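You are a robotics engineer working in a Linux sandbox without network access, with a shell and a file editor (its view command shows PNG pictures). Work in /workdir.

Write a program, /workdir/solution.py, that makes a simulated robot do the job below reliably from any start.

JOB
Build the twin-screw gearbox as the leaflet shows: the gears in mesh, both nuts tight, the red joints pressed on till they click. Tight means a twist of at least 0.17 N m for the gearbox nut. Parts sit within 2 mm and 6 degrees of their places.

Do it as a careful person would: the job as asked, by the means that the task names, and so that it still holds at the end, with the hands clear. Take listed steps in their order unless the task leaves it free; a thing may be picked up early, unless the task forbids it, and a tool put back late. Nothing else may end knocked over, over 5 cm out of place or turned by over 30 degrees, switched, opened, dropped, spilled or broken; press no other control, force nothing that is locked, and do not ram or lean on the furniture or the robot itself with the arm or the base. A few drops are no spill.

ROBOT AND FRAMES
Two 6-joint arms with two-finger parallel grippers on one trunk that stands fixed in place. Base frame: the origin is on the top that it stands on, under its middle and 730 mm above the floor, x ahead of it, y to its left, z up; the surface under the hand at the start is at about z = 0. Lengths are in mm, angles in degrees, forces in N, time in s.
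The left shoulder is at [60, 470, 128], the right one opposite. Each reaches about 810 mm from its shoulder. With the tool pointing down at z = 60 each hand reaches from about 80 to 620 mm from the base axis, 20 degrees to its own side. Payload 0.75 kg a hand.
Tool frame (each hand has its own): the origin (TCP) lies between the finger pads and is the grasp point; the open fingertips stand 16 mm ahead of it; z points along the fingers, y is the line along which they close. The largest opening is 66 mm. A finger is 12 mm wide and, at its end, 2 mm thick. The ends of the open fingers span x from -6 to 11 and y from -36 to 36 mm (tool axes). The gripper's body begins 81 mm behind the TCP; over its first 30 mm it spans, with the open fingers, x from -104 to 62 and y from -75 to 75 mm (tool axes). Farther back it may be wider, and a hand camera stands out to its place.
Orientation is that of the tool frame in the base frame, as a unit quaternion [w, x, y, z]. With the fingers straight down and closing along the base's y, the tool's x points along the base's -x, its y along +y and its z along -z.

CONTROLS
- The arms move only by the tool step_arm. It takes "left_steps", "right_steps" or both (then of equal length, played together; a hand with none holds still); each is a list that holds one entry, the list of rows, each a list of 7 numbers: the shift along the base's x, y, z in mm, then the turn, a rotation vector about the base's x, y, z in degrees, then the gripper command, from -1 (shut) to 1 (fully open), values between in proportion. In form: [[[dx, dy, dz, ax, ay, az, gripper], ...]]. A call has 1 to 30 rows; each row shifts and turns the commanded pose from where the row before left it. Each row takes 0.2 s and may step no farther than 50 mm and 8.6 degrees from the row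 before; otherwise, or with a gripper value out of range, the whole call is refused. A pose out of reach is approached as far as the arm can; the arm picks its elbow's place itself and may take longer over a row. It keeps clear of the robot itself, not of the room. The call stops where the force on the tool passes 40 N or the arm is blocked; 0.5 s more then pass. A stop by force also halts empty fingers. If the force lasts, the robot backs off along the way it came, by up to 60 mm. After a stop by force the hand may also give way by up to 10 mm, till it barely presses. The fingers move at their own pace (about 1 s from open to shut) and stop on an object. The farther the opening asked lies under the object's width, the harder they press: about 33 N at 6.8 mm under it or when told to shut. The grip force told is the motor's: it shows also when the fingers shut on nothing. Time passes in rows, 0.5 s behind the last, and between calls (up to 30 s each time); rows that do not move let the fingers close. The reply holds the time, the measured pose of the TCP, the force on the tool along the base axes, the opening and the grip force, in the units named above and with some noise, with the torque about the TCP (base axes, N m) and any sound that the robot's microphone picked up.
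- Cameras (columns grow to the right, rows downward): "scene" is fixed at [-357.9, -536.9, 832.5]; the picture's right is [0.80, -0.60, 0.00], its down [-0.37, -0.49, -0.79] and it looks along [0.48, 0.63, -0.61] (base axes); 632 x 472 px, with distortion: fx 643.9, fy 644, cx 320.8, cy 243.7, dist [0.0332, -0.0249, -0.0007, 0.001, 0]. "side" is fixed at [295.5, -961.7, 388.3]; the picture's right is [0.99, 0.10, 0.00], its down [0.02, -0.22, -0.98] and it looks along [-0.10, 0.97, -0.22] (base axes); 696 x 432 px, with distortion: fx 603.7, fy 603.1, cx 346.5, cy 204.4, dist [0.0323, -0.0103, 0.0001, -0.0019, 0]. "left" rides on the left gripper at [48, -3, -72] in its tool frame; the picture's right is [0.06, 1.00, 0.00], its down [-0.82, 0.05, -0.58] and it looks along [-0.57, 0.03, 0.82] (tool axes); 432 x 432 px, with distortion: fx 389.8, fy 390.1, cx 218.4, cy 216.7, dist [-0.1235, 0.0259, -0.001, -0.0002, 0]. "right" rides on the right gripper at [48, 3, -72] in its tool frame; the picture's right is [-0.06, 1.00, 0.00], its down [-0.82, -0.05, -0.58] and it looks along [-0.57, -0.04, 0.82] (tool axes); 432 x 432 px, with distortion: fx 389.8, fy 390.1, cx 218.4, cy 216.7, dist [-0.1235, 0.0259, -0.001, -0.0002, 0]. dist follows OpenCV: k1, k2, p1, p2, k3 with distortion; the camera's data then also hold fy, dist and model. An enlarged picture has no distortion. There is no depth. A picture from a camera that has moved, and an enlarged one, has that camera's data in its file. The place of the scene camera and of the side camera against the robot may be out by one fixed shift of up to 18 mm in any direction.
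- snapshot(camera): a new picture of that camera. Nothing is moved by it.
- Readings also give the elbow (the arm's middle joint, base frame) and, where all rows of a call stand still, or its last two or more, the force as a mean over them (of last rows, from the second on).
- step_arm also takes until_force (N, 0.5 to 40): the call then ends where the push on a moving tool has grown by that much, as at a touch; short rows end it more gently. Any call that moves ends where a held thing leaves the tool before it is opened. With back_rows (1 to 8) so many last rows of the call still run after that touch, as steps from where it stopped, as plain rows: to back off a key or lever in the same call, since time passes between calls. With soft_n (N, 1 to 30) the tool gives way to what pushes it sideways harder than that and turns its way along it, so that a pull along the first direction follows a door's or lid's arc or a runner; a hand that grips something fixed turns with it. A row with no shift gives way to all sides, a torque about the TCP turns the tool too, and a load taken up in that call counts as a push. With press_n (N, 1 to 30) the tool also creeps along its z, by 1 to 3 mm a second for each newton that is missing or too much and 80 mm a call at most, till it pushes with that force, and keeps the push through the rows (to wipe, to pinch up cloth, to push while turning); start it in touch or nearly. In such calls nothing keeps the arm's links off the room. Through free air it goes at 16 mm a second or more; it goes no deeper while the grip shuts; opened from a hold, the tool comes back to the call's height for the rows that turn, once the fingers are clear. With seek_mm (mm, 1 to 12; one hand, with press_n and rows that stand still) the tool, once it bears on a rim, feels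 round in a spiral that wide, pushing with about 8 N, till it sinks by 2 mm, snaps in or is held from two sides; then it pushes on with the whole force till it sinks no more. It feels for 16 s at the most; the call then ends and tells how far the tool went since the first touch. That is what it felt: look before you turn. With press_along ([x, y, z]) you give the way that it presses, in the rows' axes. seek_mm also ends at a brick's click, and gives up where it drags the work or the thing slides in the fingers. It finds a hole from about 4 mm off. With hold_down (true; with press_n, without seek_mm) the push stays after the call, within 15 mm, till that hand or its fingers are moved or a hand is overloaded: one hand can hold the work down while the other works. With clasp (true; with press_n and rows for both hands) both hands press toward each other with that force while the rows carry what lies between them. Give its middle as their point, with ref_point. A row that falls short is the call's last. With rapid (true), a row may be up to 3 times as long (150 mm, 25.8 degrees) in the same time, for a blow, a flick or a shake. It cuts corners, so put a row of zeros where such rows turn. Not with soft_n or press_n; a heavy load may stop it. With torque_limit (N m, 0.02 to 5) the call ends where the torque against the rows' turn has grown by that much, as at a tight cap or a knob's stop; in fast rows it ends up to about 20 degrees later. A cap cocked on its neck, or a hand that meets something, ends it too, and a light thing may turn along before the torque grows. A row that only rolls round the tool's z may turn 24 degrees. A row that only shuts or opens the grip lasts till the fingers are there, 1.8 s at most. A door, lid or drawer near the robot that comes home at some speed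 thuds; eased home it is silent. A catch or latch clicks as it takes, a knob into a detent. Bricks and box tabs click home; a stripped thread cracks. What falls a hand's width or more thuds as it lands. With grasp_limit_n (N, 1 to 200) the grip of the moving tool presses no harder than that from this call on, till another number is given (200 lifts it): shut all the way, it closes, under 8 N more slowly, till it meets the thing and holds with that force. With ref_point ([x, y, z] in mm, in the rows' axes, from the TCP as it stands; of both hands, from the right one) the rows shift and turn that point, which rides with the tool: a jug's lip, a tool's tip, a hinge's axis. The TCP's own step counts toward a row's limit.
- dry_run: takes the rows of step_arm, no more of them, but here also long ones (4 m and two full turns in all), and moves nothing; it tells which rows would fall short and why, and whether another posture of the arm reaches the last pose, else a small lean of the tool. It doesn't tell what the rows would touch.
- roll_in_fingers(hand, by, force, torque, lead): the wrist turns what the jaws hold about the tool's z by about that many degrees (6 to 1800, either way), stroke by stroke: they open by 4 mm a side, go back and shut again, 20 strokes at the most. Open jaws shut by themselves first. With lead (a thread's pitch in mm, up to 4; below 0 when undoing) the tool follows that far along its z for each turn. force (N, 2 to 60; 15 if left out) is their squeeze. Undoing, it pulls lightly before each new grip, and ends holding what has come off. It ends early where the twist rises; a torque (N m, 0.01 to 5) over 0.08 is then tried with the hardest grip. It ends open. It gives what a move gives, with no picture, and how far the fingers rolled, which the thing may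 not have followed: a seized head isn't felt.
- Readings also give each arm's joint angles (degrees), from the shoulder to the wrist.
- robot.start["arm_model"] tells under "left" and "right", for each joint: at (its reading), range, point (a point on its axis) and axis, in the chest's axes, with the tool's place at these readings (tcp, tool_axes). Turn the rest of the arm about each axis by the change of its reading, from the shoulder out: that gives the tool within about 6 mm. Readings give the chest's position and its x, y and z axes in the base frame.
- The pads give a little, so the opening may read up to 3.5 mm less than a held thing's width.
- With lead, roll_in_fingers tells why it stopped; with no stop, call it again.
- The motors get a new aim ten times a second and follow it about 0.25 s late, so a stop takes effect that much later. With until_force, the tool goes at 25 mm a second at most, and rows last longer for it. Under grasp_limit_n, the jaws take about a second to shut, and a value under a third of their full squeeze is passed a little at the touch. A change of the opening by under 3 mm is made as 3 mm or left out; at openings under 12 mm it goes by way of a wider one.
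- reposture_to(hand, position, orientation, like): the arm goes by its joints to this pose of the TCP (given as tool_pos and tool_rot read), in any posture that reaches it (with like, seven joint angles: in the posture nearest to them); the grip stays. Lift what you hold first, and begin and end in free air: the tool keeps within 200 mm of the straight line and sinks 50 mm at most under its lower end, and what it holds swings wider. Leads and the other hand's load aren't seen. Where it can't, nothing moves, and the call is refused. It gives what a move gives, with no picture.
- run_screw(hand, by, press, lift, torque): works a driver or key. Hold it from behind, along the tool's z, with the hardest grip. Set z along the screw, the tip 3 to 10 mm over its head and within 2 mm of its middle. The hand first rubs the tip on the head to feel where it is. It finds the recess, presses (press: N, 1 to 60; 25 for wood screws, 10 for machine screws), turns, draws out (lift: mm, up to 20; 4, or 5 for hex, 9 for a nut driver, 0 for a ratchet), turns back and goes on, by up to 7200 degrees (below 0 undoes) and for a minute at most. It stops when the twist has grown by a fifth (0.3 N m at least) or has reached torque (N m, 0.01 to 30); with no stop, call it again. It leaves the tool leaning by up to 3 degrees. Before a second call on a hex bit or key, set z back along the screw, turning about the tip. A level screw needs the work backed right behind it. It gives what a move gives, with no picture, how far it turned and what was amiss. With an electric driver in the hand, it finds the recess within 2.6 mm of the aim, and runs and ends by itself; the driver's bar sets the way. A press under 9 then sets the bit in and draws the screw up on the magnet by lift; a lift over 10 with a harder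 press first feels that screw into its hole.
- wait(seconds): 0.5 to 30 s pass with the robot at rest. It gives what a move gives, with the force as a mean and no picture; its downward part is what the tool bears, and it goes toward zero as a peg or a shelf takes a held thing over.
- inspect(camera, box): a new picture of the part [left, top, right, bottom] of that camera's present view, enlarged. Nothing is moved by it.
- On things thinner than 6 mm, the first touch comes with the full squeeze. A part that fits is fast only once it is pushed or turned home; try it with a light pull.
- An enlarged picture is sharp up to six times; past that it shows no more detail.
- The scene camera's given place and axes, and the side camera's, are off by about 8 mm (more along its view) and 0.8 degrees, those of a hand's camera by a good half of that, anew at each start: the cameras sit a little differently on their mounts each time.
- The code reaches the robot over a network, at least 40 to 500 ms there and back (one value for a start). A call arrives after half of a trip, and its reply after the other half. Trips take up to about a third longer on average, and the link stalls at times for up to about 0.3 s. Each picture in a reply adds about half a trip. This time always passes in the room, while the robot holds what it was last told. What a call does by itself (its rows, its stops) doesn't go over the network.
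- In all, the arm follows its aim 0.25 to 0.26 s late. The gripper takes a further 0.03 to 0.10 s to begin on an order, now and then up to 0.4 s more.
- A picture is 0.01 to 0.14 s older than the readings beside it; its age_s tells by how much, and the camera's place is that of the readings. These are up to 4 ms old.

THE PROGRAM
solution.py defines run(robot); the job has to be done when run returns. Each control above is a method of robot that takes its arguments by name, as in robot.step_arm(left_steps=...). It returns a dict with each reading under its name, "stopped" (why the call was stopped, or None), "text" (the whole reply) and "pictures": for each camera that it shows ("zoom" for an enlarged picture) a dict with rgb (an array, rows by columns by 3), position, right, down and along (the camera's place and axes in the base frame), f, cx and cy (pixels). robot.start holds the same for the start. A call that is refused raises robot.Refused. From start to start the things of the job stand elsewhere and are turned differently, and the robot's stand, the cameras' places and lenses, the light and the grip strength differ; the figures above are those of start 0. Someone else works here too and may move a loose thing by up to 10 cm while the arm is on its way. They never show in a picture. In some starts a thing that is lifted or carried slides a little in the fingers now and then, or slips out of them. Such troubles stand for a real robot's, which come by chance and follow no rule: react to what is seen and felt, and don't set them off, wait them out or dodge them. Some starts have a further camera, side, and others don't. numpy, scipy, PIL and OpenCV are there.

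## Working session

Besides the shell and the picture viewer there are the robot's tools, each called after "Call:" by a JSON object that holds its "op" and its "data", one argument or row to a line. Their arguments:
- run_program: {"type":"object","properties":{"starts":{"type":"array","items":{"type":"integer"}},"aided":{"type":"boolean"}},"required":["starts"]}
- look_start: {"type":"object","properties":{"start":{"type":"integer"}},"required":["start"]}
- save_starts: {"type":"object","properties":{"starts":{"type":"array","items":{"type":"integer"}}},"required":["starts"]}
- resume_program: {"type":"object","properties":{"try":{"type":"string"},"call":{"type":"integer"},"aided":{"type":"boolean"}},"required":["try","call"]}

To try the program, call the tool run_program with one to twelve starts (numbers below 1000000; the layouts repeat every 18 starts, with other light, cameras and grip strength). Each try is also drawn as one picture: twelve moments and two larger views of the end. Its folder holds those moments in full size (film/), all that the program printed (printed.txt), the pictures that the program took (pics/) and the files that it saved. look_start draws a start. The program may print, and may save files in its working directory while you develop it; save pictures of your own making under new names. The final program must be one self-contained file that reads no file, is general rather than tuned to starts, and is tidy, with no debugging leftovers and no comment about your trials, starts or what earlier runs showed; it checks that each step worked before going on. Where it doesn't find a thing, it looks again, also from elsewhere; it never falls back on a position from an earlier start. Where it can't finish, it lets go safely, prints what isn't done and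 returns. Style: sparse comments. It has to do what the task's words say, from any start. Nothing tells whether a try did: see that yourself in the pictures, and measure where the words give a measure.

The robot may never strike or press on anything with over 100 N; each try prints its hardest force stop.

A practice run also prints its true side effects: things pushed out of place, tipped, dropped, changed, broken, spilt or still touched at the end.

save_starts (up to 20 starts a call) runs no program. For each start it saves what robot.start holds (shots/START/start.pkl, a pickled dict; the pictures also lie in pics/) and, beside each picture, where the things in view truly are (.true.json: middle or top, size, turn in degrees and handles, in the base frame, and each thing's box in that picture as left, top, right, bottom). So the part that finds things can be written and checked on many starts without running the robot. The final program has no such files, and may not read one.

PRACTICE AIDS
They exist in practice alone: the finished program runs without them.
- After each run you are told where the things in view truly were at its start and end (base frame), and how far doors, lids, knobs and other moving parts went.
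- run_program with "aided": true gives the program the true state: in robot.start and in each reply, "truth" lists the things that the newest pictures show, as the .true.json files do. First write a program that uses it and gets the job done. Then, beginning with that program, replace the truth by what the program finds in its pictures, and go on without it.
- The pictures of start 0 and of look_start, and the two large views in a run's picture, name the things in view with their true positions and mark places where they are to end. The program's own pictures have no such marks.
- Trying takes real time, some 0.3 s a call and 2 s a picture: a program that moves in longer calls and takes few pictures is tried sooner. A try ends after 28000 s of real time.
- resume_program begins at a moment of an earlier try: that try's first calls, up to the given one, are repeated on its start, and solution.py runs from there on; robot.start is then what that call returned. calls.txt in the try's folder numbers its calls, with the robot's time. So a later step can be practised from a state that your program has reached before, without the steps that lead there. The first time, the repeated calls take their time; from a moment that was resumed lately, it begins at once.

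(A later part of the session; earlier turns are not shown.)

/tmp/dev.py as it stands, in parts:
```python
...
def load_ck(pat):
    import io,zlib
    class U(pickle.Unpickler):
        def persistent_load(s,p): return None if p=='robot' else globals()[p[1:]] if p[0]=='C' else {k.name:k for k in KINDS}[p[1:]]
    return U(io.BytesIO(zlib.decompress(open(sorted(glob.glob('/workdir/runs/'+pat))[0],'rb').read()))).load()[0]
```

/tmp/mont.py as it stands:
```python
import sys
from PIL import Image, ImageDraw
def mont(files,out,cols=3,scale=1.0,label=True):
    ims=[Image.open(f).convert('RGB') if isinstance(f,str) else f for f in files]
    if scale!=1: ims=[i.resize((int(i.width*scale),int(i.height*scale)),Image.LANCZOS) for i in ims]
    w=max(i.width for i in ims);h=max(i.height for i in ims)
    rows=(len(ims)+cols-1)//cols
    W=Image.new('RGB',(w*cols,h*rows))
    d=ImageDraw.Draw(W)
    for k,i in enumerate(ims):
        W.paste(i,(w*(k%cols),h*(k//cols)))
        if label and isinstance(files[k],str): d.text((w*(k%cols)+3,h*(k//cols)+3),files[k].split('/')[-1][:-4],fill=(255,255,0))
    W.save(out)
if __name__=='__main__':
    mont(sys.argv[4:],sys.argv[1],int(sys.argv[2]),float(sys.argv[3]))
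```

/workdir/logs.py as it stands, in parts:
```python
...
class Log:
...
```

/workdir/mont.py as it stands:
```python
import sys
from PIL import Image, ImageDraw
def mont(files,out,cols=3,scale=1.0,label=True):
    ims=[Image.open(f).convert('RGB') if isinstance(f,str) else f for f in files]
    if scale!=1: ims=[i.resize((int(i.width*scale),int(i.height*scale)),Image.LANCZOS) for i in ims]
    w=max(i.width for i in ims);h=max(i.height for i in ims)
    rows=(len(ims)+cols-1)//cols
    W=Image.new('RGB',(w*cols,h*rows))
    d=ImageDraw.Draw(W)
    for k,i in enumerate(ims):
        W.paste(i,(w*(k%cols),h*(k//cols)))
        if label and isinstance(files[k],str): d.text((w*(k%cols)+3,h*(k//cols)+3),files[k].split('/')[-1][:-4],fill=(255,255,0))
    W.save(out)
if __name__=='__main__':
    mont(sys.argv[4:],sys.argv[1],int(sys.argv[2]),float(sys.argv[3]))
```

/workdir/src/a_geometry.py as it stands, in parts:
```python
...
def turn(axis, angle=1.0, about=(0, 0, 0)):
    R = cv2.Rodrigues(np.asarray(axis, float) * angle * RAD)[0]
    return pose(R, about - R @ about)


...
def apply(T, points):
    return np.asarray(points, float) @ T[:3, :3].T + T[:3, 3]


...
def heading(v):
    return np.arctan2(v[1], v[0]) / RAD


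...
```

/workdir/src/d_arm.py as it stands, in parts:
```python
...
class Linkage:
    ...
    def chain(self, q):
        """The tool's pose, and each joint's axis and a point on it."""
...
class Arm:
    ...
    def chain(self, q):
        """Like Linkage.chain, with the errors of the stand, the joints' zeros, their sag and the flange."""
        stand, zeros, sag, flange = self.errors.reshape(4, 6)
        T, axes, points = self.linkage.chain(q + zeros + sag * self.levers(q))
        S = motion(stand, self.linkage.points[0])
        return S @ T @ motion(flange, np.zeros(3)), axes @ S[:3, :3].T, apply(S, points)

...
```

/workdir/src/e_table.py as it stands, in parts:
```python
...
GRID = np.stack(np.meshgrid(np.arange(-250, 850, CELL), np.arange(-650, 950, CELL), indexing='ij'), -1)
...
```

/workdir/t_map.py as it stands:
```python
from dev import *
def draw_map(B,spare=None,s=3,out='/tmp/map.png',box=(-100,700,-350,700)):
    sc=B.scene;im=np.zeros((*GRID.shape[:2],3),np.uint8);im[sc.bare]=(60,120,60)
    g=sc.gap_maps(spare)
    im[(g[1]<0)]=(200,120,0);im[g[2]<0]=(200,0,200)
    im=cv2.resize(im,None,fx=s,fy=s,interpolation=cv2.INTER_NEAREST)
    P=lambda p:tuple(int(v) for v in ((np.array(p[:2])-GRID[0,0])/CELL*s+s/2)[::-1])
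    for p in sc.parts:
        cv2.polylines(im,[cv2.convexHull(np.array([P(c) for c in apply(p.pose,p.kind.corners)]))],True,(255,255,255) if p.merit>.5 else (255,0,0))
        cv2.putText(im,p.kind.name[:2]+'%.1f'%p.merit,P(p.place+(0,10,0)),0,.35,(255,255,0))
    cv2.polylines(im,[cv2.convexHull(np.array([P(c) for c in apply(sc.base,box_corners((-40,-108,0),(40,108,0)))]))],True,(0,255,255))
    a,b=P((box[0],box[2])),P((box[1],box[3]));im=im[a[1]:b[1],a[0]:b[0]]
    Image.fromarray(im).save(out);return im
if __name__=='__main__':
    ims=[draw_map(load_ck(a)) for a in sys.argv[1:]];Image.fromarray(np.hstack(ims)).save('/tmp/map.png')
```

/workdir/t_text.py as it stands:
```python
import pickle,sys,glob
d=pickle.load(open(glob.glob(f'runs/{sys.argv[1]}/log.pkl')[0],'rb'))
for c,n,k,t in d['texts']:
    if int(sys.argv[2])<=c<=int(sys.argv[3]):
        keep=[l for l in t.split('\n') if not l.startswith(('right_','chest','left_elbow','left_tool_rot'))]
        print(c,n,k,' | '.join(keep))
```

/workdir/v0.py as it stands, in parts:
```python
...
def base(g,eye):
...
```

```bash
cd /workdir && python3 logs.py 025_start9 268 300 5 0.7; python3 - <<'E'
import sys; sys.path.insert(0,'/workdir')
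from logs import *
L=Log('025_start9');B=load_ck('025_start9/ck_04*')
print(B.scene.walls, B.left.errors.reshape(4,6))
for m in L.moves:
    if 157<=m['call']<=160:
        a=B.left
        for q in [m['q0'],m['q']]+list(m['commands']):
            T,axes,j=a.chain(q);print(m['call'],m['who'],q,'elbow',j[2],'upper',apply(turn(axes[1],-11.3,j[1]),j[2]),'tcp',T[:3,3])
E
python3 t_text.py 025_start9 159 159; ls runs/025_start9/film | head -20
```

```text
[[-190. -600.]
 [ 640.  560.]] [[-0.    0.    0.3  -0.01 -0.02  0.  ]
 [-0.39 -0.23  0.3   2.08  0.32 -1.29]
 [ 0.   -0.   -0.02  0.02 -0.38 -0.  ]
 [-0.75 -0.5  -0.28  0.02  0.03  0.02]]
159 follow<travel<go [ 72.52 -10.72 125.15 -11.01  94.17 -14.93] elbow [ 60.29 468.6  434.19] upper [ 41.9  525.67 428.54] tcp [143.68 308.41 137.02]
159 follow<travel<go [ 59.75 -21.63 151.47  -2.08  52.95  16.43] elbow [ 31.08 518.57 428.93] upper [  1.63 568.32 412.04] tcp [143.   329.14  37.32]
159 follow<travel<go [ 72.39 -11.64 125.04 -10.97  94.13 -14.81] elbow [ 58.77 473.3  434.17] upper [ 40.28 530.24 427.56] tcp [144.06 308.08 140.22]
159 follow<travel<go [ 57.97 -24.5  151.71  -2.    51.47  17.57] elbow [ 21.56 530.31 425.73] upper [ -8.94 578.34 405.96] tcp [151.37 325.05  44.65]
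160 follow<travel<go [ 59.75 -21.63 151.47  -2.08  52.95  16.43] elbow [ 31.08 518.57 428.93] upper [  1.63 568.32 412.04] tcp [143.   329.14  37.32]
160 follow<travel<go [ 61.13 -20.64 148.25  -3.59  58.24  12.62] elbow [ 34.8  514.71 429.86] upper [  6.41 565.4  413.97] tcp [144.36 327.66  48.21]
160 follow<travel<go [ 61.44 -20.25 147.92  -3.14  57.96  12.63] elbow [ 36.04 513.05 430.2 ] upper [  7.88 563.99 414.71] tcp [143.66 324.3   48.19]
159 step_arm {} clock: 349.4 | left_tool_pos: [148.3, 329.9, 37.3] | left_contact_force: [0.6, -3.8, -5.6] | left_mean force: [7.76, -20.33, -13.09] | left_ft_torque: [-0.24, -0.05, 0.01] | left_gripper_width: 38.9 | left_finger_force: 0.0 | left_joint angles: [59.7, -21.7, 0.0, 151.5, -2.0, 53.0, 16.4] | left joints allow a turn about the tool's z of: [190.0, -150.0] | the left upper arm leant on something, up to 47 N | hardest press of base, trunk or arm so far: 47 N | stops so far: 1 | stopped in row 11 (left hand): the arm was blocked (upper arm on something outside); the commanded pose is now the measured one
00_0s.png
01_28s.png
02_67s.png
03_91s.png
04_127s.png
05_166s.png
06_233s.png
07_295s.png
08_380s.png
09_474s.png
10_657s.png
11_753s.png
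```

View /tmp/m.png

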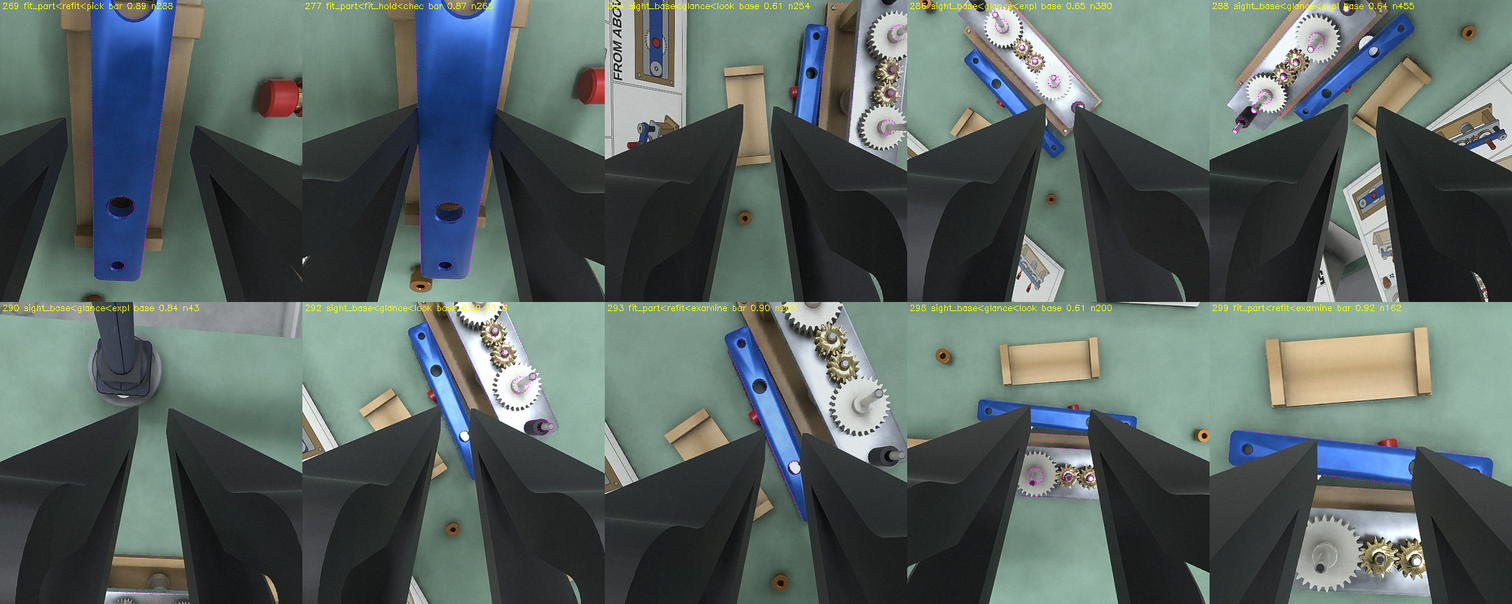

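```bash
cd /workdir && cat > /tmp/t_w.py <<'E'
import sys; sys.path.insert(0,'/workdir')
from logs import *
for d in sorted(glob.glob('/workdir/runs/02[2-5]_*')):
    run=d.split('/')[-1]
    try: L=Log(run);B=load_ck(run+'/ck_*')
    except Exception as e: print(run,e);continue
    a=B.left;ys=[]
    for m in L.moves:
        if m['arm']=='left':
            T,axes,j=a.chain(m['q']);y=apply(turn(axes[1],-11.3,j[1]),j[2])[1];ys.append((y,m['call'],m['q'][:3].round(0),j[2][1]))
            if m['stopped'] and 'blocked' in m['stopped']: print('   BLOCK',run,ys[-1],m['stopped'][:80])
    print(run,'walls',B.scene.walls[1,1],'bare',GRID[B.scene.bare][:,1].max(),'max upper',max(ys,key=lambda y:y[0]),[l for c,n,o,t in L.d['texts'] for l in t.split('\n') if 'leant' in l][:2])
E
python3 /tmp/t_w.py
```

```text
022_start0 walls 610.0 bare 625.0 max upper (np.float64(628.8390270422365), 133, array([103., -32., 146.]), np.float64(576.4058041497356)) []
022_start1 walls 610.0 bare 625.0 max upper (np.float64(550.0651495240717), 299, array([ 49., -20.,  94.]), np.float64(505.76110730330197)) []
022_start10 walls 565.0 bare 580.0 max upper (np.float64(564.3200596719155), 44, array([ 71., -19.,  97.]), np.float64(509.1855214591811)) []
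022_start16 walls 760.0 bare 775.0 max upper (np.float64(622.59114990992), 38, array([100., -30., 105.]), np.float64(568.667277678764)) []
023_start1 walls 610.0 bare 625.0 max upper (np.float64(560.2598740576086), 694, array([ 84., -17., 126.]), np.float64(501.52768078091333)) []
023_start11 walls 560.0 bare 575.0 max upper (np.float64(535.0653407849477), 278, array([ 83., -12., 123.]), np.float64(475.7604418608041)) []
023_start12 walls 575.0 bare 590.0 max upper (np.float64(569.4242133010923), 46, array([ 69., -21.,  99.]), np.float64(514.9111548783656)) ['the left upper arm leant on something, up to 16 N', 'the left upper arm leant on something, up to 16 N']
023_start13 walls 610.0 bare 630.0 max upper (np.float64(545.4740488532684), 206, array([ 46., -20., 131.]), np.float64(503.04357377312937)) []
023_start2 walls 620.0 bare 635.0 max upper (np.float64(618.9651304992991), 46, array([102., -29., 104.]), np.float64(565.0733031074005)) []
023_start3 walls 560.0 bare 575.0 max upper (np.float64(541.9643956940687), 162, array([ 69., -14., 144.]), np.float64(486.2510366041897)) []
023_start4 walls 560.0 bare 575.0 max upper (np.float64(537.4785630993808), 149, array([ 66., -13., 124.]), np.float64(482.97012318928023)) []
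023_start5 walls 575.0 bare 590.0 max upper (np.float64(573.9817838331489), 130, array([ 66., -22., 142.]), np.float64(521.239390464279)) []
023_start6 walls 560.0 bare 575.0 max upper (np.float64(565.7070924901789), 567, array([ 85., -18.,  97.]), np.float64(507.1753135905341)) []
023_start7 walls 560.0 bare 575.0 max upper (np.float64(552.8922285588723), 44, array([ 72., -16.,  95.]), np.float64(496.97289162765543)) []
023_start8 walls 625.0 bare 640.0 max upper (np.float64(600.096262960428), 58, array([100., -25., 135.]), np.float64(544.2143131640341)) []
   BLOCK 023_start9 (np.float64(568.3913882949538), 157, array([ 60., -22., 151.]), np.float64(518.7149410277742)) stopped in row 12 (left hand): the arm was blocked (upper arm on something outsi
   BLOCK 023_start9 (np.float64(568.2849030765976), 159, array([ 60., -22., 149.]), np.float64(518.581123134961)) stopped in row 4 (left hand): the arm was blocked (upper arm on something outsid
   BLOCK 023_start9 (np.float64(568.3882369587061), 161, array([ 59., -22., 146.]), np.float64(518.7952300143851)) stopped in row 4 (left hand): the arm was blocked (upper arm on something outsid
   BLOCK 023_start9 (np.float64(568.3254704336382), 163, array([ 60., -22., 144.]), np.float64(518.6835205485639)) stopped in row 4 (left hand): the arm was blocked (upper arm on something outsid
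   BLOCK 023_start9 (np.float64(568.5628140551878), 165, array([ 59., -22., 141.]), np.float64(518.9795699674356)) stopped in row 4 (left hand): the arm was blocked (upper arm on something outsid
   BLOCK 023_start9 (np.float64(568.1632117277081), 167, array([ 59., -22., 136.]), np.float64(518.6214103889982)) stopped in row 5 (left hand): the arm was blocked (upper arm on something outsid
   BLOCK 023_start9 (np.float64(568.4172907001789), 169, array([ 59., -22., 131.]), np.float64(518.8739015386993)) stopped in row 5 (left hand): the arm was blocked (upper arm on something outsid
   BLOCK 023_start9 (np.float64(568.4871281704502), 171, array([ 59., -22., 124.]), np.float64(518.9009194560216)) stopped in row 6 (left hand): the arm was blocked (upper arm on something outsid
023_start9 walls 560.0 bare 575.0 max upper (np.float64(568.5628140551878), 165, array([ 59., -22., 141.]), np.float64(518.9795699674356)) ['the left upper arm leant on something, up to 47 N', 'the left upper arm leant on something, up to 7 N']
024_start2 walls 620.0 bare 635.0 max upper (np.float64(588.2981567184547), 687, array([101., -22., 133.]), np.float64(531.6800114215877)) []
025_start14 walls 565.0 bare 580.0 max upper (np.float64(557.4726586126123), 105, array([ 68., -18., 135.]), np.float64(502.88773056243866)) []
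025_start15 walls 565.0 bare 580.0 max upper (np.float64(564.3374460205571), 215, array([ 76., -18., 144.]), np.float64(507.12934184303396)) ['the left upper arm leant on something, up to 9 N', 'the left upper arm leant on something, up to 6 N']
025_start17 walls 565.0 bare 580.0 max upper (np.float64(565.6430431234296), 153, array([ 71., -20.,  96.]), np.float64(510.284898877417)) []
025_start6 walls 560.0 bare 575.0 max upper (np.float64(567.2250095429074), 532, array([ 85., -18.,  98.]), np.float64(508.68333834786483)) []
025_start7 walls 560.0 bare 575.0 max upper (np.float64(554.5987774606294), 44, array([ 72., -17.,  95.]), np.float64(498.78674681441873)) []
   BLOCK 025_start9 (np.float64(568.3202990685343), 159, array([ 60., -22., 151.]), np.float64(518.5747870787411)) stopped in row 11 (left hand): the arm was blocked (upper arm on something outsi
025_start9 walls 560.0 bare 575.0 max upper (np.float64(568.3202990685343), 159, array([ 60., -22., 151.]), np.float64(518.5747870787411)) ['the left upper arm leant on something, up to 47 N', 'the left upper arm leant on something, up to 17 N']
```

```bash
cd /workdir && cat > /tmp/t_w2.py <<'E'
import sys; sys.path.insert(0,'/workdir')
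from logs import *
for d in sorted(glob.glob('/workdir/runs/0[12]*_*')):
    run=d.split('/')[-1]
    try: L=Log(run);B=load_ck(run+'/ck_*');L.d['texts']
    except Exception as e: continue
    for c,n,o,t in L.d['texts']:
        if 'leant' in t and run!='023_start9':
            print(run,c,[l for l in t.split('\n') if 'leant' in l],B.scene.walls[1,1])
            m=min([m for m in L.moves if m['call']>=c],key=lambda m:m['call']);a=getattr(B,m['arm'])
            for q in [m['q0']]+list(m['commands'])+[m['q']]:
                T,axes,j=a.chain(q);print('    ',m['call'],m['who'],q.round(0),'elbow',j[2].round(0),'upper',apply(turn(axes[1],-11.3,j[1]),j[2]).round(0))
E
python3 /tmp/t_w2.py; python3 mont.py /tmp/m.png 3 0.8 shots/9/pics/*scene.png shots/12/pics/*scene.png shots/15/pics/*scene.png shots/6/pics/*scene.png shots/5/pics/*scene.png shots/0/pics/*scene.png
```

```text
023_start12 44 ['the left upper arm leant on something, up to 16 N'] 575.0
     44 follow<travel<go [  8.  -2.  81.  29. 108.  83.] elbow [107. 462. 430.] upper [ 47. 471. 433.]
     44 follow<travel<go [  8.  -4.  81.  29. 108.  83.] elbow [101. 463. 430.] upper [ 41. 472. 433.]
     44 follow<travel<go [ 25. -32. 106.  28. 116.  73.] elbow [-38. 513. 414.] upper [-87. 536. 387.]
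     44 follow<travel<go [ 25. -31. 106.  28. 116.  74.] elbow [-35. 512. 415.] upper [-84. 535. 389.]
023_start12 46 ['the left upper arm leant on something, up to 16 N'] 575.0
     46 follow<travel<go [ 25. -31. 106.  29. 116.  74.] elbow [-35. 512. 415.] upper [-85. 534. 389.]
     46 follow<travel<go [ 25. -31. 105.  29. 116.  74.] elbow [-33. 511. 416.] upper [-82. 534. 391.]
     46 follow<travel<go [ 36.  -9.  86.  29. 108.  83.] elbow [ 70. 461. 433.] upper [ 22. 496. 430.]
     46 follow<travel<go [ 36. -10.  87.  29. 108.  82.] elbow [ 65. 464. 433.] upper [ 17. 500. 429.]
     46 follow<travel<go [ 72. -14.  92.  29. 109.  81.] elbow [ 54. 484. 433.] upper [ 36. 540. 424.]
     46 follow<travel<go [ 69. -21.  98.  29. 110.  79.] elbow [ 41. 517. 429.] upper [ 20. 572. 413.]
     46 follow<travel<go [ 69. -21.  99.  29. 110.  79.] elbow [ 42. 515. 429.] upper [ 21. 569. 414.]
025_start15 103 ['the left upper arm leant on something, up to 9 N'] 565.0
     103 follow<travel<go [   3.  -40.  133.    3.   86. -119.] elbow [-88. 481. 395.] upper [-137.  485.  361.]
     103 follow<travel<go [   4.  -40.  133.    3.   86. -119.] elbow [-85. 481. 397.] upper [-134.  485.  363.]
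     103 follow<travel<go [ 33. -28. 144.   5.  73.   6.] elbow [-12. 519. 421.] upper [-58. 550. 398.]
     103 follow<travel<go [ 32. -29. 145.   5.  73.   6.] elbow [-16. 520. 420.] upper [-63. 550. 396.]
025_start15 105 ['the left upper arm leant on something, up to 6 N'] 565.0
     105 follow<move_to<pick [ 32. -29. 145.   5.  73.   5.] elbow [-16. 519. 420.] upper [-62. 549. 397.]
     105 follow<move_to<pick [ 33. -26. 146.   5.  70.   6.] elbow [ -6. 514. 423.] upper [-53. 545. 402.]
     105 follow<move_to<pick [ 33. -24. 148.   5.  66.   6.] elbow [  3. 509. 426.] upper [-45. 541. 406.]
     105 follow<move_to<pick [ 34. -25. 148.   5.  67.   6.] elbow [  1. 511. 425.] upper [-46. 544. 405.]
025_start9 159 ['the left upper arm leant on something, up to 47 N'] 560.0
     159 follow<travel<go [ 73. -11. 125. -11.  94. -15.] elbow [ 60. 469. 434.] upper [ 42. 526. 429.]
     159 follow<travel<go [ 72. -12. 125. -11.  94. -15.] elbow [ 59. 473. 434.] upper [ 40. 530. 428.]
     159 follow<travel<go [ 58. -24. 152.  -2.  51.  18.] elbow [ 22. 530. 426.] upper [ -9. 578. 406.]
     159 follow<travel<go [ 60. -22. 151.  -2.  53.  16.] elbow [ 31. 519. 429.] upper [  2. 568. 412.]
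025_start9 160 ['the left upper arm leant on something, up to 17 N'] 560.0
     160 follow<travel<go [ 60. -22. 151.  -2.  53.  16.] elbow [ 31. 519. 429.] upper [  2. 568. 412.]
     160 follow<travel<go [ 61. -20. 148.  -3.  58.  13.] elbow [ 36. 513. 430.] upper [  8. 564. 415.]
     160 follow<travel<go [ 61. -21. 148.  -4.  58.  13.] elbow [ 35. 515. 430.] upper [  6. 565. 414.]
```

View /tmp/m.png

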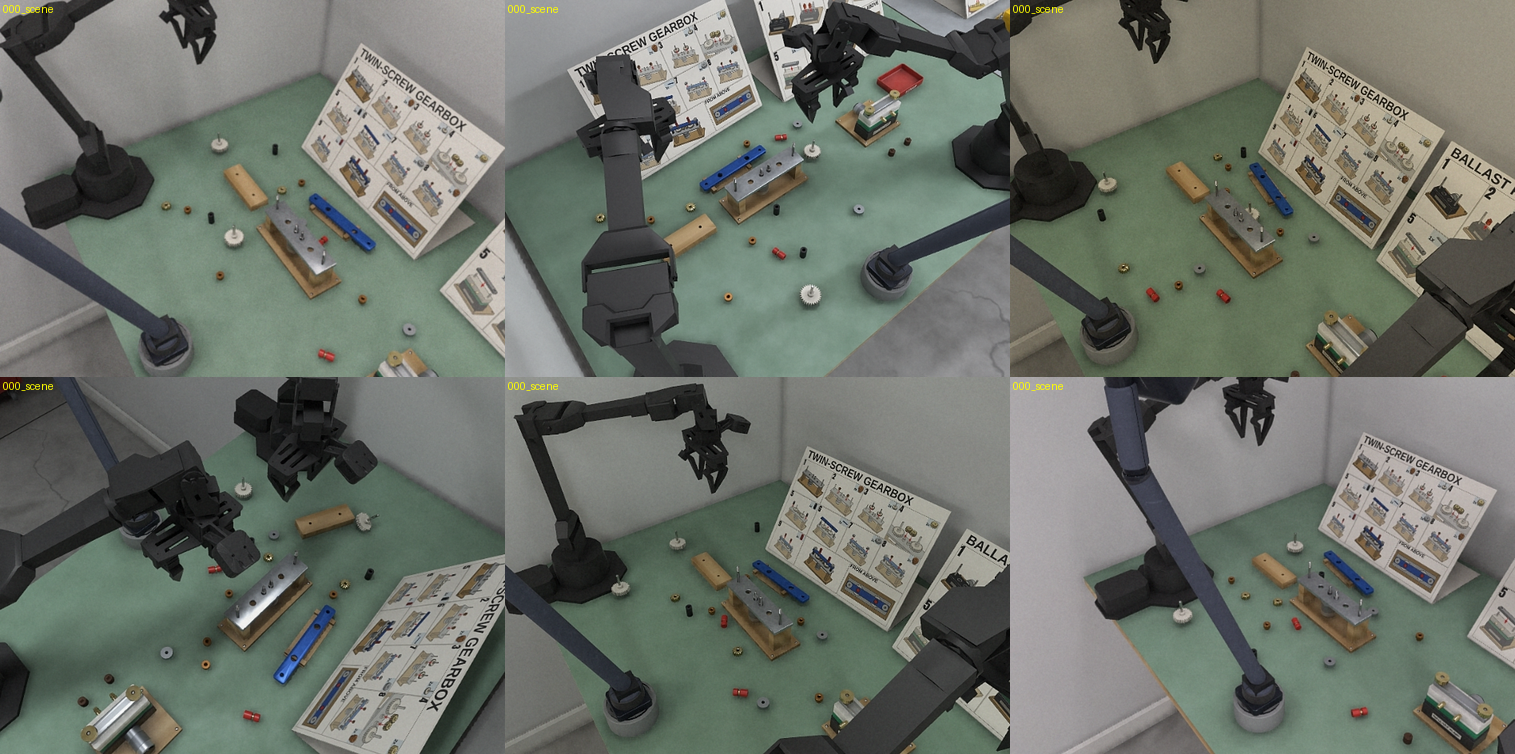

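```bash
cd /workdir && cat > /tmp/t_w3.py <<'E'
import sys; sys.path.insert(0,'/workdir')
from t_map import *
ims=[]
for r in sys.argv[1:]:
    B=load_ck(r+'/ck_00*');im=draw_map(B,s=2,box=(-200,750,-700,800)).copy();cv2.putText(im,r,(5,12),0,.45,(255,255,255));ims.append(im)
    b=B.scene.bare
    print(r,'base yaw %.1f'%heading(B.scene.base[:3,0]),B.scene.base[:2,3].round(0),[(int(GRID[i,0,0]),int(GRID[i][b[i]][:,1].max())) for i in range(30,190,15) if b[i].any()])
while len(ims)%3: ims.append(ims[0]*0)
Image.fromarray(np.vstack([np.hstack(ims[i:i+3]) for i in range(0,len(ims),3)])).save('/tmp/map.png')
E
python3 /tmp/t_w3.py 023_start12 025_start15 025_start9 025_start6 023_start5 022_start0 023_start2 025_start17 025_start14; cat shots/9/pics/*scene.true.json | head -c 1500
```

```text
{"time_s": 0.0, "things": [{"name": "bronze bush", "centre": [466.0, 225.0, 8.0], "size": [17.0, 17.0, 15.0], "yaw": -170.0, "tilt": 0, "foot_top_z": [0.0, 15.0], "box": [373, 224, 382, 235]}, {"name": "bronze bush", "centre": [389.0, -106.0, 8.0], "size": [17.0, 17.0, 15.0], "yaw": 33.0, "tilt": 0, "foot_top_z": [0.0, 15.0], "box": [448, 369, 460, 381]}, {"name": "bronze bush", "centre": [187.0, 293.0, 8.0], "size": [17.0, 17.0, 15.0], "yaw": 3.0, "tilt": 0, "foot_top_z": [0.0, 15.0], "box": [230, 258, 239, 268]}, {"name": "bronze bush", "centre": [166.0, 95.0, 8.0], "size": [17.0, 17.0, 15.0], "yaw": -20.0, "tilt": 0, "foot_top_z": [0.0, 15.0], "box": [271, 339, 280, 352]}, {"name": "large gear", "centre": [353.0, 438.0, 32.0], "size": [45.0, 45.0, 64.0], "yaw": 104.0, "tilt": 0, "foot_top_z": [0.0, 64.0], "box": [264, 165, 285, 191]}, {"name": "small gear", "centre": [413.0, 232.0, 6.0], "size": [24.0, 23.0, 11.0], "yaw": -46.0, "tilt": 0, "foot_top_z": [0.0, 11.0], "box": [346, 232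, 359, 245]}, {"name": "spacer sleeve", "centre": [222.0, 240.0, 14.0], "size": [15.0, 15.0, 28.0], "yaw": 121.0, "tilt": 0, "foot_top_z": [0.0, 28.0], "box": [260, 265, 269, 281]}, {"name": "large gear", "centre": [238.0, 160.0, 32.0], "size": [45.0, 45.0, 64.0], "yaw": -108.0, "tilt": 0, "foot_top_z": [0.0, 64.0], "box": [280, 282, 306, 310]}, {"name": "small gear", "centre": [150.0, 333.0, 6.0], "size": [24.0, 23.0, 11.0], "yaw": -144.0, "tilt": 0, "foot_top_z": [0.0, 11.0], "box": [201, 252,Traceback (most recent call last):
    fh = fp.fileno()
         ^^^^^^^^^
AttributeError: '_idat' object has no attribute 'fileno'

During handling of the above exception, another exception occurred:

Traceback (most recent call last):
  File "/tmp/t_w3.py", line 5, in <module>
    B=load_ck(r+'/ck_00*');im=draw_map(B,s=2,box=(-200,750,-700,800)).copy();cv2.putText(im,r,(5,12),0,.45,(255,255,255));ims.append(im)
                              ~~~~~~~~^^^^^^^^^^^^^^^^^^^^^^^^^^^^^^^
  File "/workdir/t_map.py", line 13, in draw_map
    Image.fromarray(im).save(out);return im
    ~~~~~~~~~~~~~~~~~~~~~~~~^^^^^
ValueError: cannot write empty image
```

View /tmp/map.png

```bash
cd /workdir && sed -i 's/box=(-200,750,-700,800)/box=(-200,750,-640,800)/' /tmp/t_w3.py && python3 /tmp/t_w3.py 023_start12 025_start15 025_start9 025_start6 023_start5 022_start0 023_start2 025_start17 025_start14
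```

```text
023_start12 base yaw 1.4 [354.  69.] [(-25, 410), (50, 370), (125, 385), (200, 580), (275, 585), (350, 585), (425, 585), (500, 590), (575, 590), (650, 585)]
025_start15 base yaw -0.2 [340.  64.] [(-25, 410), (50, 370), (125, 390), (200, 580), (275, 580), (350, 580), (425, 580), (500, 580), (575, 580), (650, 575)]
025_start9 base yaw -0.3 [335.  56.] [(-25, 400), (50, 365), (125, 390), (200, 575), (275, 575), (350, 575), (425, 575), (500, 575), (575, 575), (650, 570)]
025_start6 base yaw -0.6 [339.  57.] [(-25, 410), (50, 365), (125, 575), (200, 575), (275, 575), (350, 575), (425, 575), (500, 570), (575, 570), (650, 570)]
023_start5 base yaw 0.4 [351.  69.] [(-25, 420), (50, 370), (125, 385), (200, 580), (275, 585), (350, 585), (425, 585), (500, 585), (575, 585), (650, 580)]
022_start0 base yaw -1.8 [299. 101.] [(-100, 400), (-25, 620), (50, 625), (125, 620), (200, 620), (275, 620), (350, 615), (425, 615), (500, 605), (575, 610), (650, 605)]
023_start2 base yaw 0.7 [247. 110.] [(-100, 550), (-25, 600), (50, 365), (125, 615), (200, 625), (275, 625), (350, 630), (425, 630), (500, 630), (575, 630), (650, 630)]
025_start17 base yaw -0.2 [355.  60.] [(-25, 410), (50, 370), (125, 375), (200, 575), (275, 575), (350, 575), (425, 575), (500, 575), (575, 575), (650, 575)]
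025_start14 base yaw 0.2 [340.  62.] [(-25, 410), (50, 365), (125, 390), (200, 580), (275, 580), (350, 580), (425, 580), (500, 580), (575, 580), (650, 575)]
```

View /tmp/map.png

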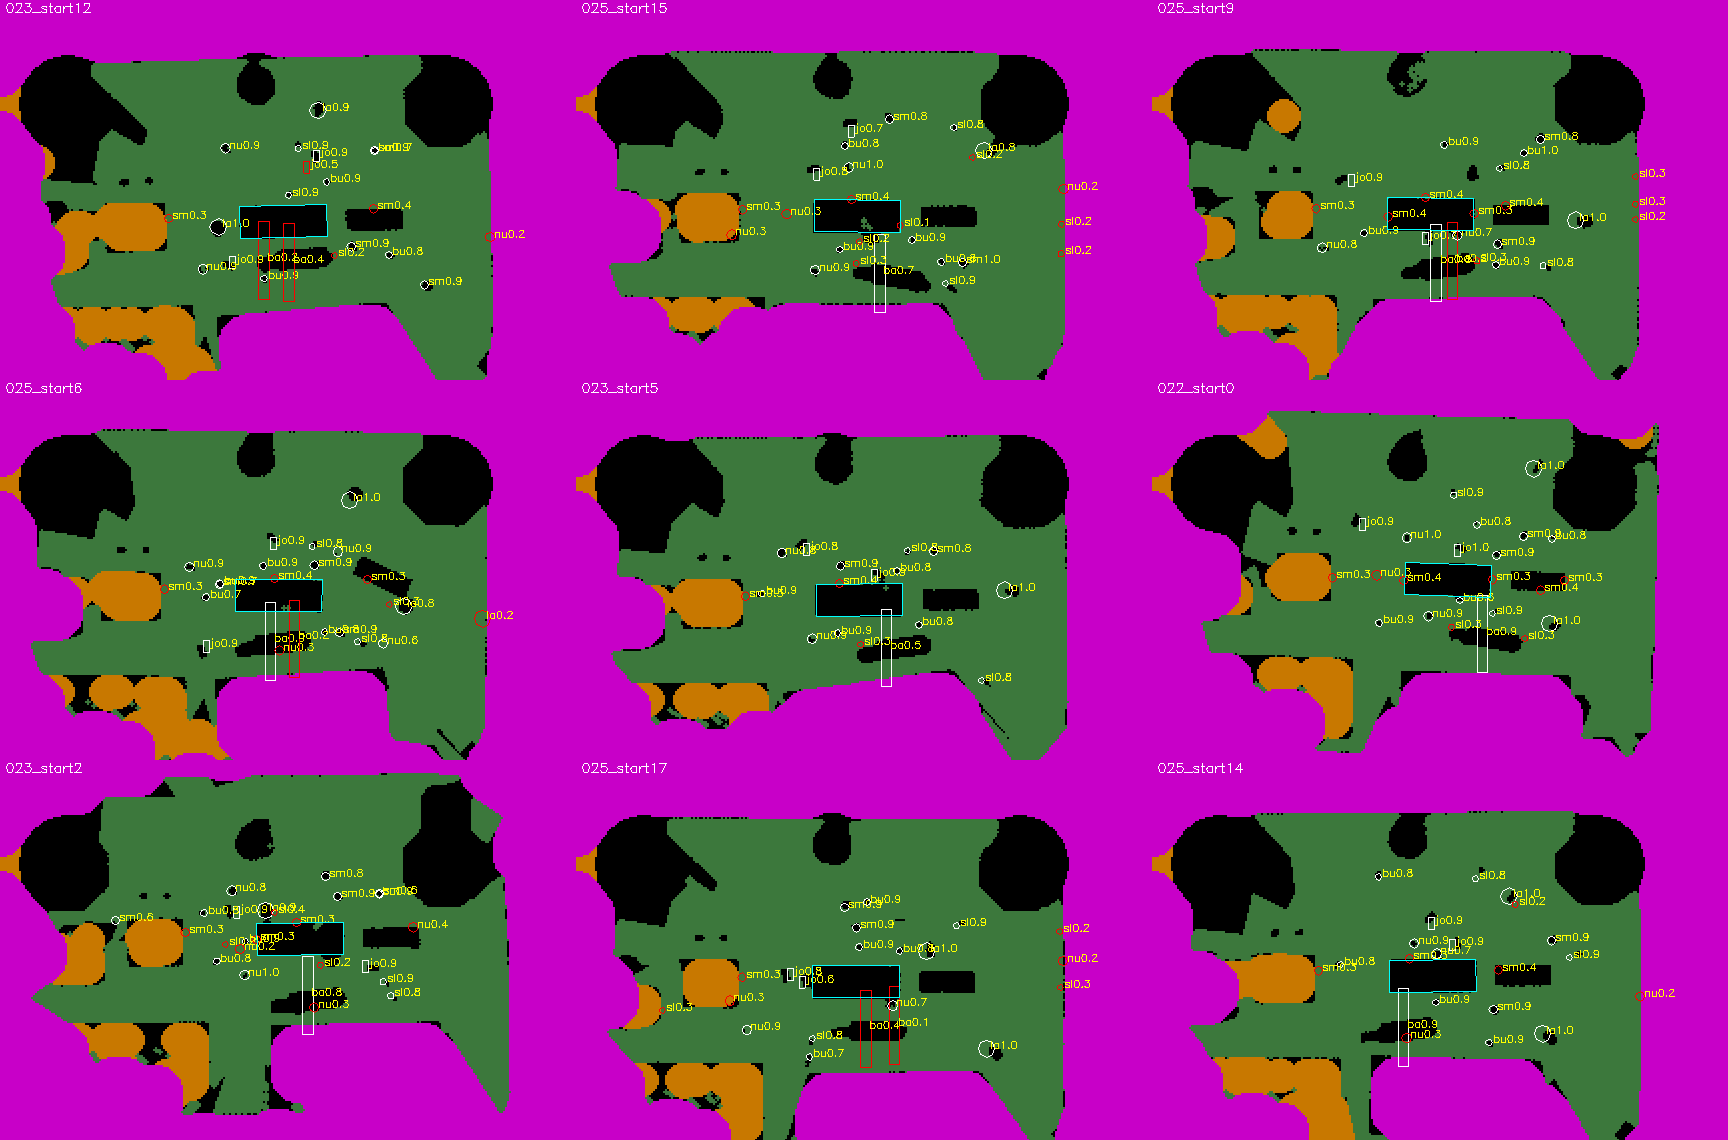

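```bash
cd /workdir && for f in runs/02[0-5]_*/say.txt runs/01[89]_*/say.txt; do grep -H -B1 -A3 -E "held thing left the tool; the commanded pose is now the measured one \{|not in the fingers|slid in" $f | cut -c1-210 | sed 's/stopped in row//; s/the commanded pose is now the measured one//'; done | head -70
```

```text
runs/022_start0/say.txt-[267]  at [ 1.12  0.75 -0.43  0.3  -0.06 -0.25]
runs/022_start0/say.txt:[269]    ! step_arm  6 (left hand): the held thing left the tool;  {}
runs/022_start0/say.txt-[269] FAILED the left arm was stopped:  6 (left hand): the held thing left the tool; 
runs/022_start0/say.txt-[281] bar [446.94 192.7    0.  ] [-0.01 -0.    1.  ] left direct 1.19 0.18 lean 0.0 [ 34.91  28.17  84.05  -2.92  72.27 113.68]
runs/022_start0/say.txt-[284]  pick 0.92 [ 0.17 -0.08  0.04  0.1  -0.1   0.05]
runs/022_start10/say.txt-[859]   base 0.59 652 [ 0.67  0.11 -0.02  0.49  0.27 -0.12]
runs/022_start10/say.txt:[860]    ! step_arm  4 (left hand): the held thing left the tool;  {'heard': 'thud'}
runs/022_start10/say.txt-[860] FAILED the left arm was stopped:  4 (left hand): the held thing left the tool; 
runs/022_start10/say.txt-[868] joint [218.62   7.4    0.  ] [-0.02 -1.   -0.  ] right direct 12.59 3.75 lean 45.0 [ 64.78  16.78 119.54  83.49  15.28  77.51]
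runs/022_start10/say.txt-[872]  pick 0.69 [1.07 0.87 1.3  0.49 0.01 0.14]
--
runs/022_start10/say.txt-[893]   hold [-3.22  0.17 -4.6  -0.19  2.78  0.22]
runs/022_start10/say.txt:[893] FAILED the joint slid in the fingers
runs/022_start10/say.txt-[895]  put down at [210.  30.   0.] [0. 0. 1.] 4.37
runs/022_start10/say.txt-[899]  down [ 1.49  1.22  0.85  0.36 -0.16  0.04] [-1.8 -0.7  5.5]
runs/022_start10/say.txt-[907] joint [211.24  31.25   0.  ] [0. 0. 1.] left direct 1.36 0.0 lean 0.0 [ 72.17  26.46  84.97  -2.03  68.04 -60.15]
runs/023_start13/say.txt-[188]   hold [ 1.03 -0.08 -0.64  0.28  7.03 -0.51]
runs/023_start13/say.txt:[188] FAILED the small gear slid in the fingers
runs/023_start13/say.txt-[190]  insert 5.38 [ 45.04  14.47  91.31  13.93  68.55 -65.07]
runs/023_start13/say.txt-[193]   hold [ 1.07  0.02  2.97 -0.06  0.1   0.51]
runs/023_start13/say.txt-[193]   base 0.58 880 [ 0.45 -0.71  0.33  0.15 -0.27  0.17]
runs/023_start2/say.txt-[344]  insert 1.07 [ 63.71  10.7   89.38  -1.51  81.3  -21.06]
runs/023_start2/say.txt:[345]    ! step_arm  5 (left hand): the held thing left the tool;  {}
runs/023_start2/say.txt-[345] FAILED the left arm was stopped:  5 (left hand): the held thing left the tool; 
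runs/023_start2/say.txt-[359] bar [333.24 138.32   0.  ] [-0.  0.  1.] left direct 4.49 3.45 lean 0.0 [ 51.84  22.65  96.36  -1.92  62.37 -27.64]
runs/023_start2/say.txt-[361]  pick 0.75 [ 0.05 -0.24  1.22 -0.11 -0.01  0.14]
--
runs/023_start2/say.txt-[378]   seat [ 1.09  2.17 -4.46  0.58  0.13  0.13] [ 2.  -3.7 23.7] 19.4
runs/023_start2/say.txt:[379] FAILED the bar is not in the fingers
runs/023_start2/say.txt-[388]   base 0.79 627 [ 0.26  0.44  0.11 -0.   -0.    0.  ]
runs/023_start2/say.txt-[388]   measured 0 0.24 [ 0.2   0.01  4.19  1.26  0.16 -0.7 ]
runs/023_start2/say.txt-[388]   measured 4 0.25 [ 0.2   0.05  5.33  0.68  0.09 -0.7 ]
--
runs/023_start2/say.txt-[406]  insert 6.15 [ 58.07  -1.62 107.49  10.41  58.75 148.33]
runs/023_start2/say.txt:[407]    ! step_arm  5 (left hand): the held thing left the tool;  {}
runs/023_start2/say.txt-[407] FAILED the left arm was stopped:  5 (left hand): the held thing left the tool; 
runs/023_start2/say.txt-[422] bar [324.97  86.74   0.  ] [ 0. -0.  1.] left direct 18.84 13.97 lean -10.0 [ 58.67  35.21  75.5   -6.48  79.74 -19.72]
runs/023_start2/say.txt-[424]  pick 0.81 [-0.04 -0.45 -0.38  0.12 -0.08  0.08]
runs/023_start3/say.txt-[191]   hold [ 0.15 -0.21  4.41  1.1   0.34 -0.01]
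runs/023_start3/say.txt:[191] FAILED the small gear slid in the fingers
runs/023_start3/say.txt-[193]  insert 3.22 [ 66.08  17.08  84.87  -1.25  78.05 -38.07]
runs/023_start3/say.txt-[196]   hold [-0.25 -0.06  0.43  0.29 -0.19  0.24]
runs/023_start3/say.txt-[196]   base 0.61 737 [ 0.31 -0.08  0.05  0.26  0.11 -0.06]
--
runs/023_start3/say.txt-[787]   hold [ 2.35 -0.31 -3.02  0.28  8.33 -0.3 ]
runs/023_start3/say.txt:[787] FAILED the joint slid in the fingers
runs/023_start3/say.txt-[789]  insert 9.74 [ 83.6   -7.92 124.56 -65.04  46.75  92.46]
runs/023_start3/say.txt-[792]   hold [ 0.18  0.03  0.01 -0.02  0.24  0.03]
runs/023_start3/say.txt-[792]   base 0.64 271 [-0.06  0.47  0.07  0.3   0.17 -0.23]
runs/023_start4/say.txt-[742]   hold [-1.51 -0.6  -2.96  0.93 -7.11  1.14]
runs/023_start4/say.txt:[742] FAILED the joint slid in the fingers
runs/023_start4/say.txt-[744]    ! step_arm None {'heard': 'pop'}
runs/023_start4/say.txt-[744]  insert 10.39 [  76.72   42.93   48.17  -48.54   71.52 -110.95]
runs/023_start4/say.txt-[748]   hold [ 0.55  0.39  2.06 -0.66  2.15 -0.75]
runs/023_start8/say.txt-[261]  insert 1.05 [ 63.14   8.65  91.66   2.42  78.18 -24.01]
runs/023_start8/say.txt:[262]    ! step_arm  5 (left hand): the held thing left the tool;  {}
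runs/023_start8/say.txt-[262] FAILED the left arm was stopped:  5 (left hand): the held thing left the tool; 
runs/023_start8/say.txt-[276] bar [329.15 222.83   0.  ] [-0. -0.  1.] left direct 1.27 0.17 lean 0.0 [ 43.49  10.38 112.1    2.2   55.96 -47.97]
runs/023_start8/say.txt-[278]  pick 0.9 [-0.34  0.96  0.59 -0.11 -0.    0.04]
--
runs/023_start8/say.txt-[854]   hold [ 1.28 -0.43 -4.32  0.59  7.97 -0.75]
runs/023_start8/say.txt:[854] FAILED the joint slid in the fingers
runs/023_start8/say.txt-[856]  insert 11.32 [ 60.46  43.51  47.48  49.97  68.21 -72.3 ]
runs/023_start8/say.txt-[859]   hold [-0.96  0.38  1.17 -0.53 -4.44  0.6 ]
runs/023_start8/say.txt-[859]   base 0.5 229 [ 0.24  0.37  0.85 -0.02 -0.25 -0.19]
runs/025_start15/say.txt-[604]  at [ 0.8  -0.91  0.41 -0.1   0.23  0.08]
runs/025_start15/say.txt:[606]    ! step_arm  4 (right hand): the held thing left the tool;  {}
runs/025_start15/say.txt-[607] FAILED the right arm was stopped:  4 (right hand): the held thing left the tool; 
runs/025_start15/say.txt-[616] joint [222.88 -44.56   0.  ] [-0.13  0.99  0.02] right direct 15.81 7.02 lean 45.0 [ 83.76  57.55  46.4  -35.15 113.56  -5.02]
runs/025_start15/say.txt-[619]  pick 0.79 [ 0.56 -0.17 -1.16 -1.04 -0.13 -0.69]grep: runs/01[89]_*/say.txt: No such file or directory
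```

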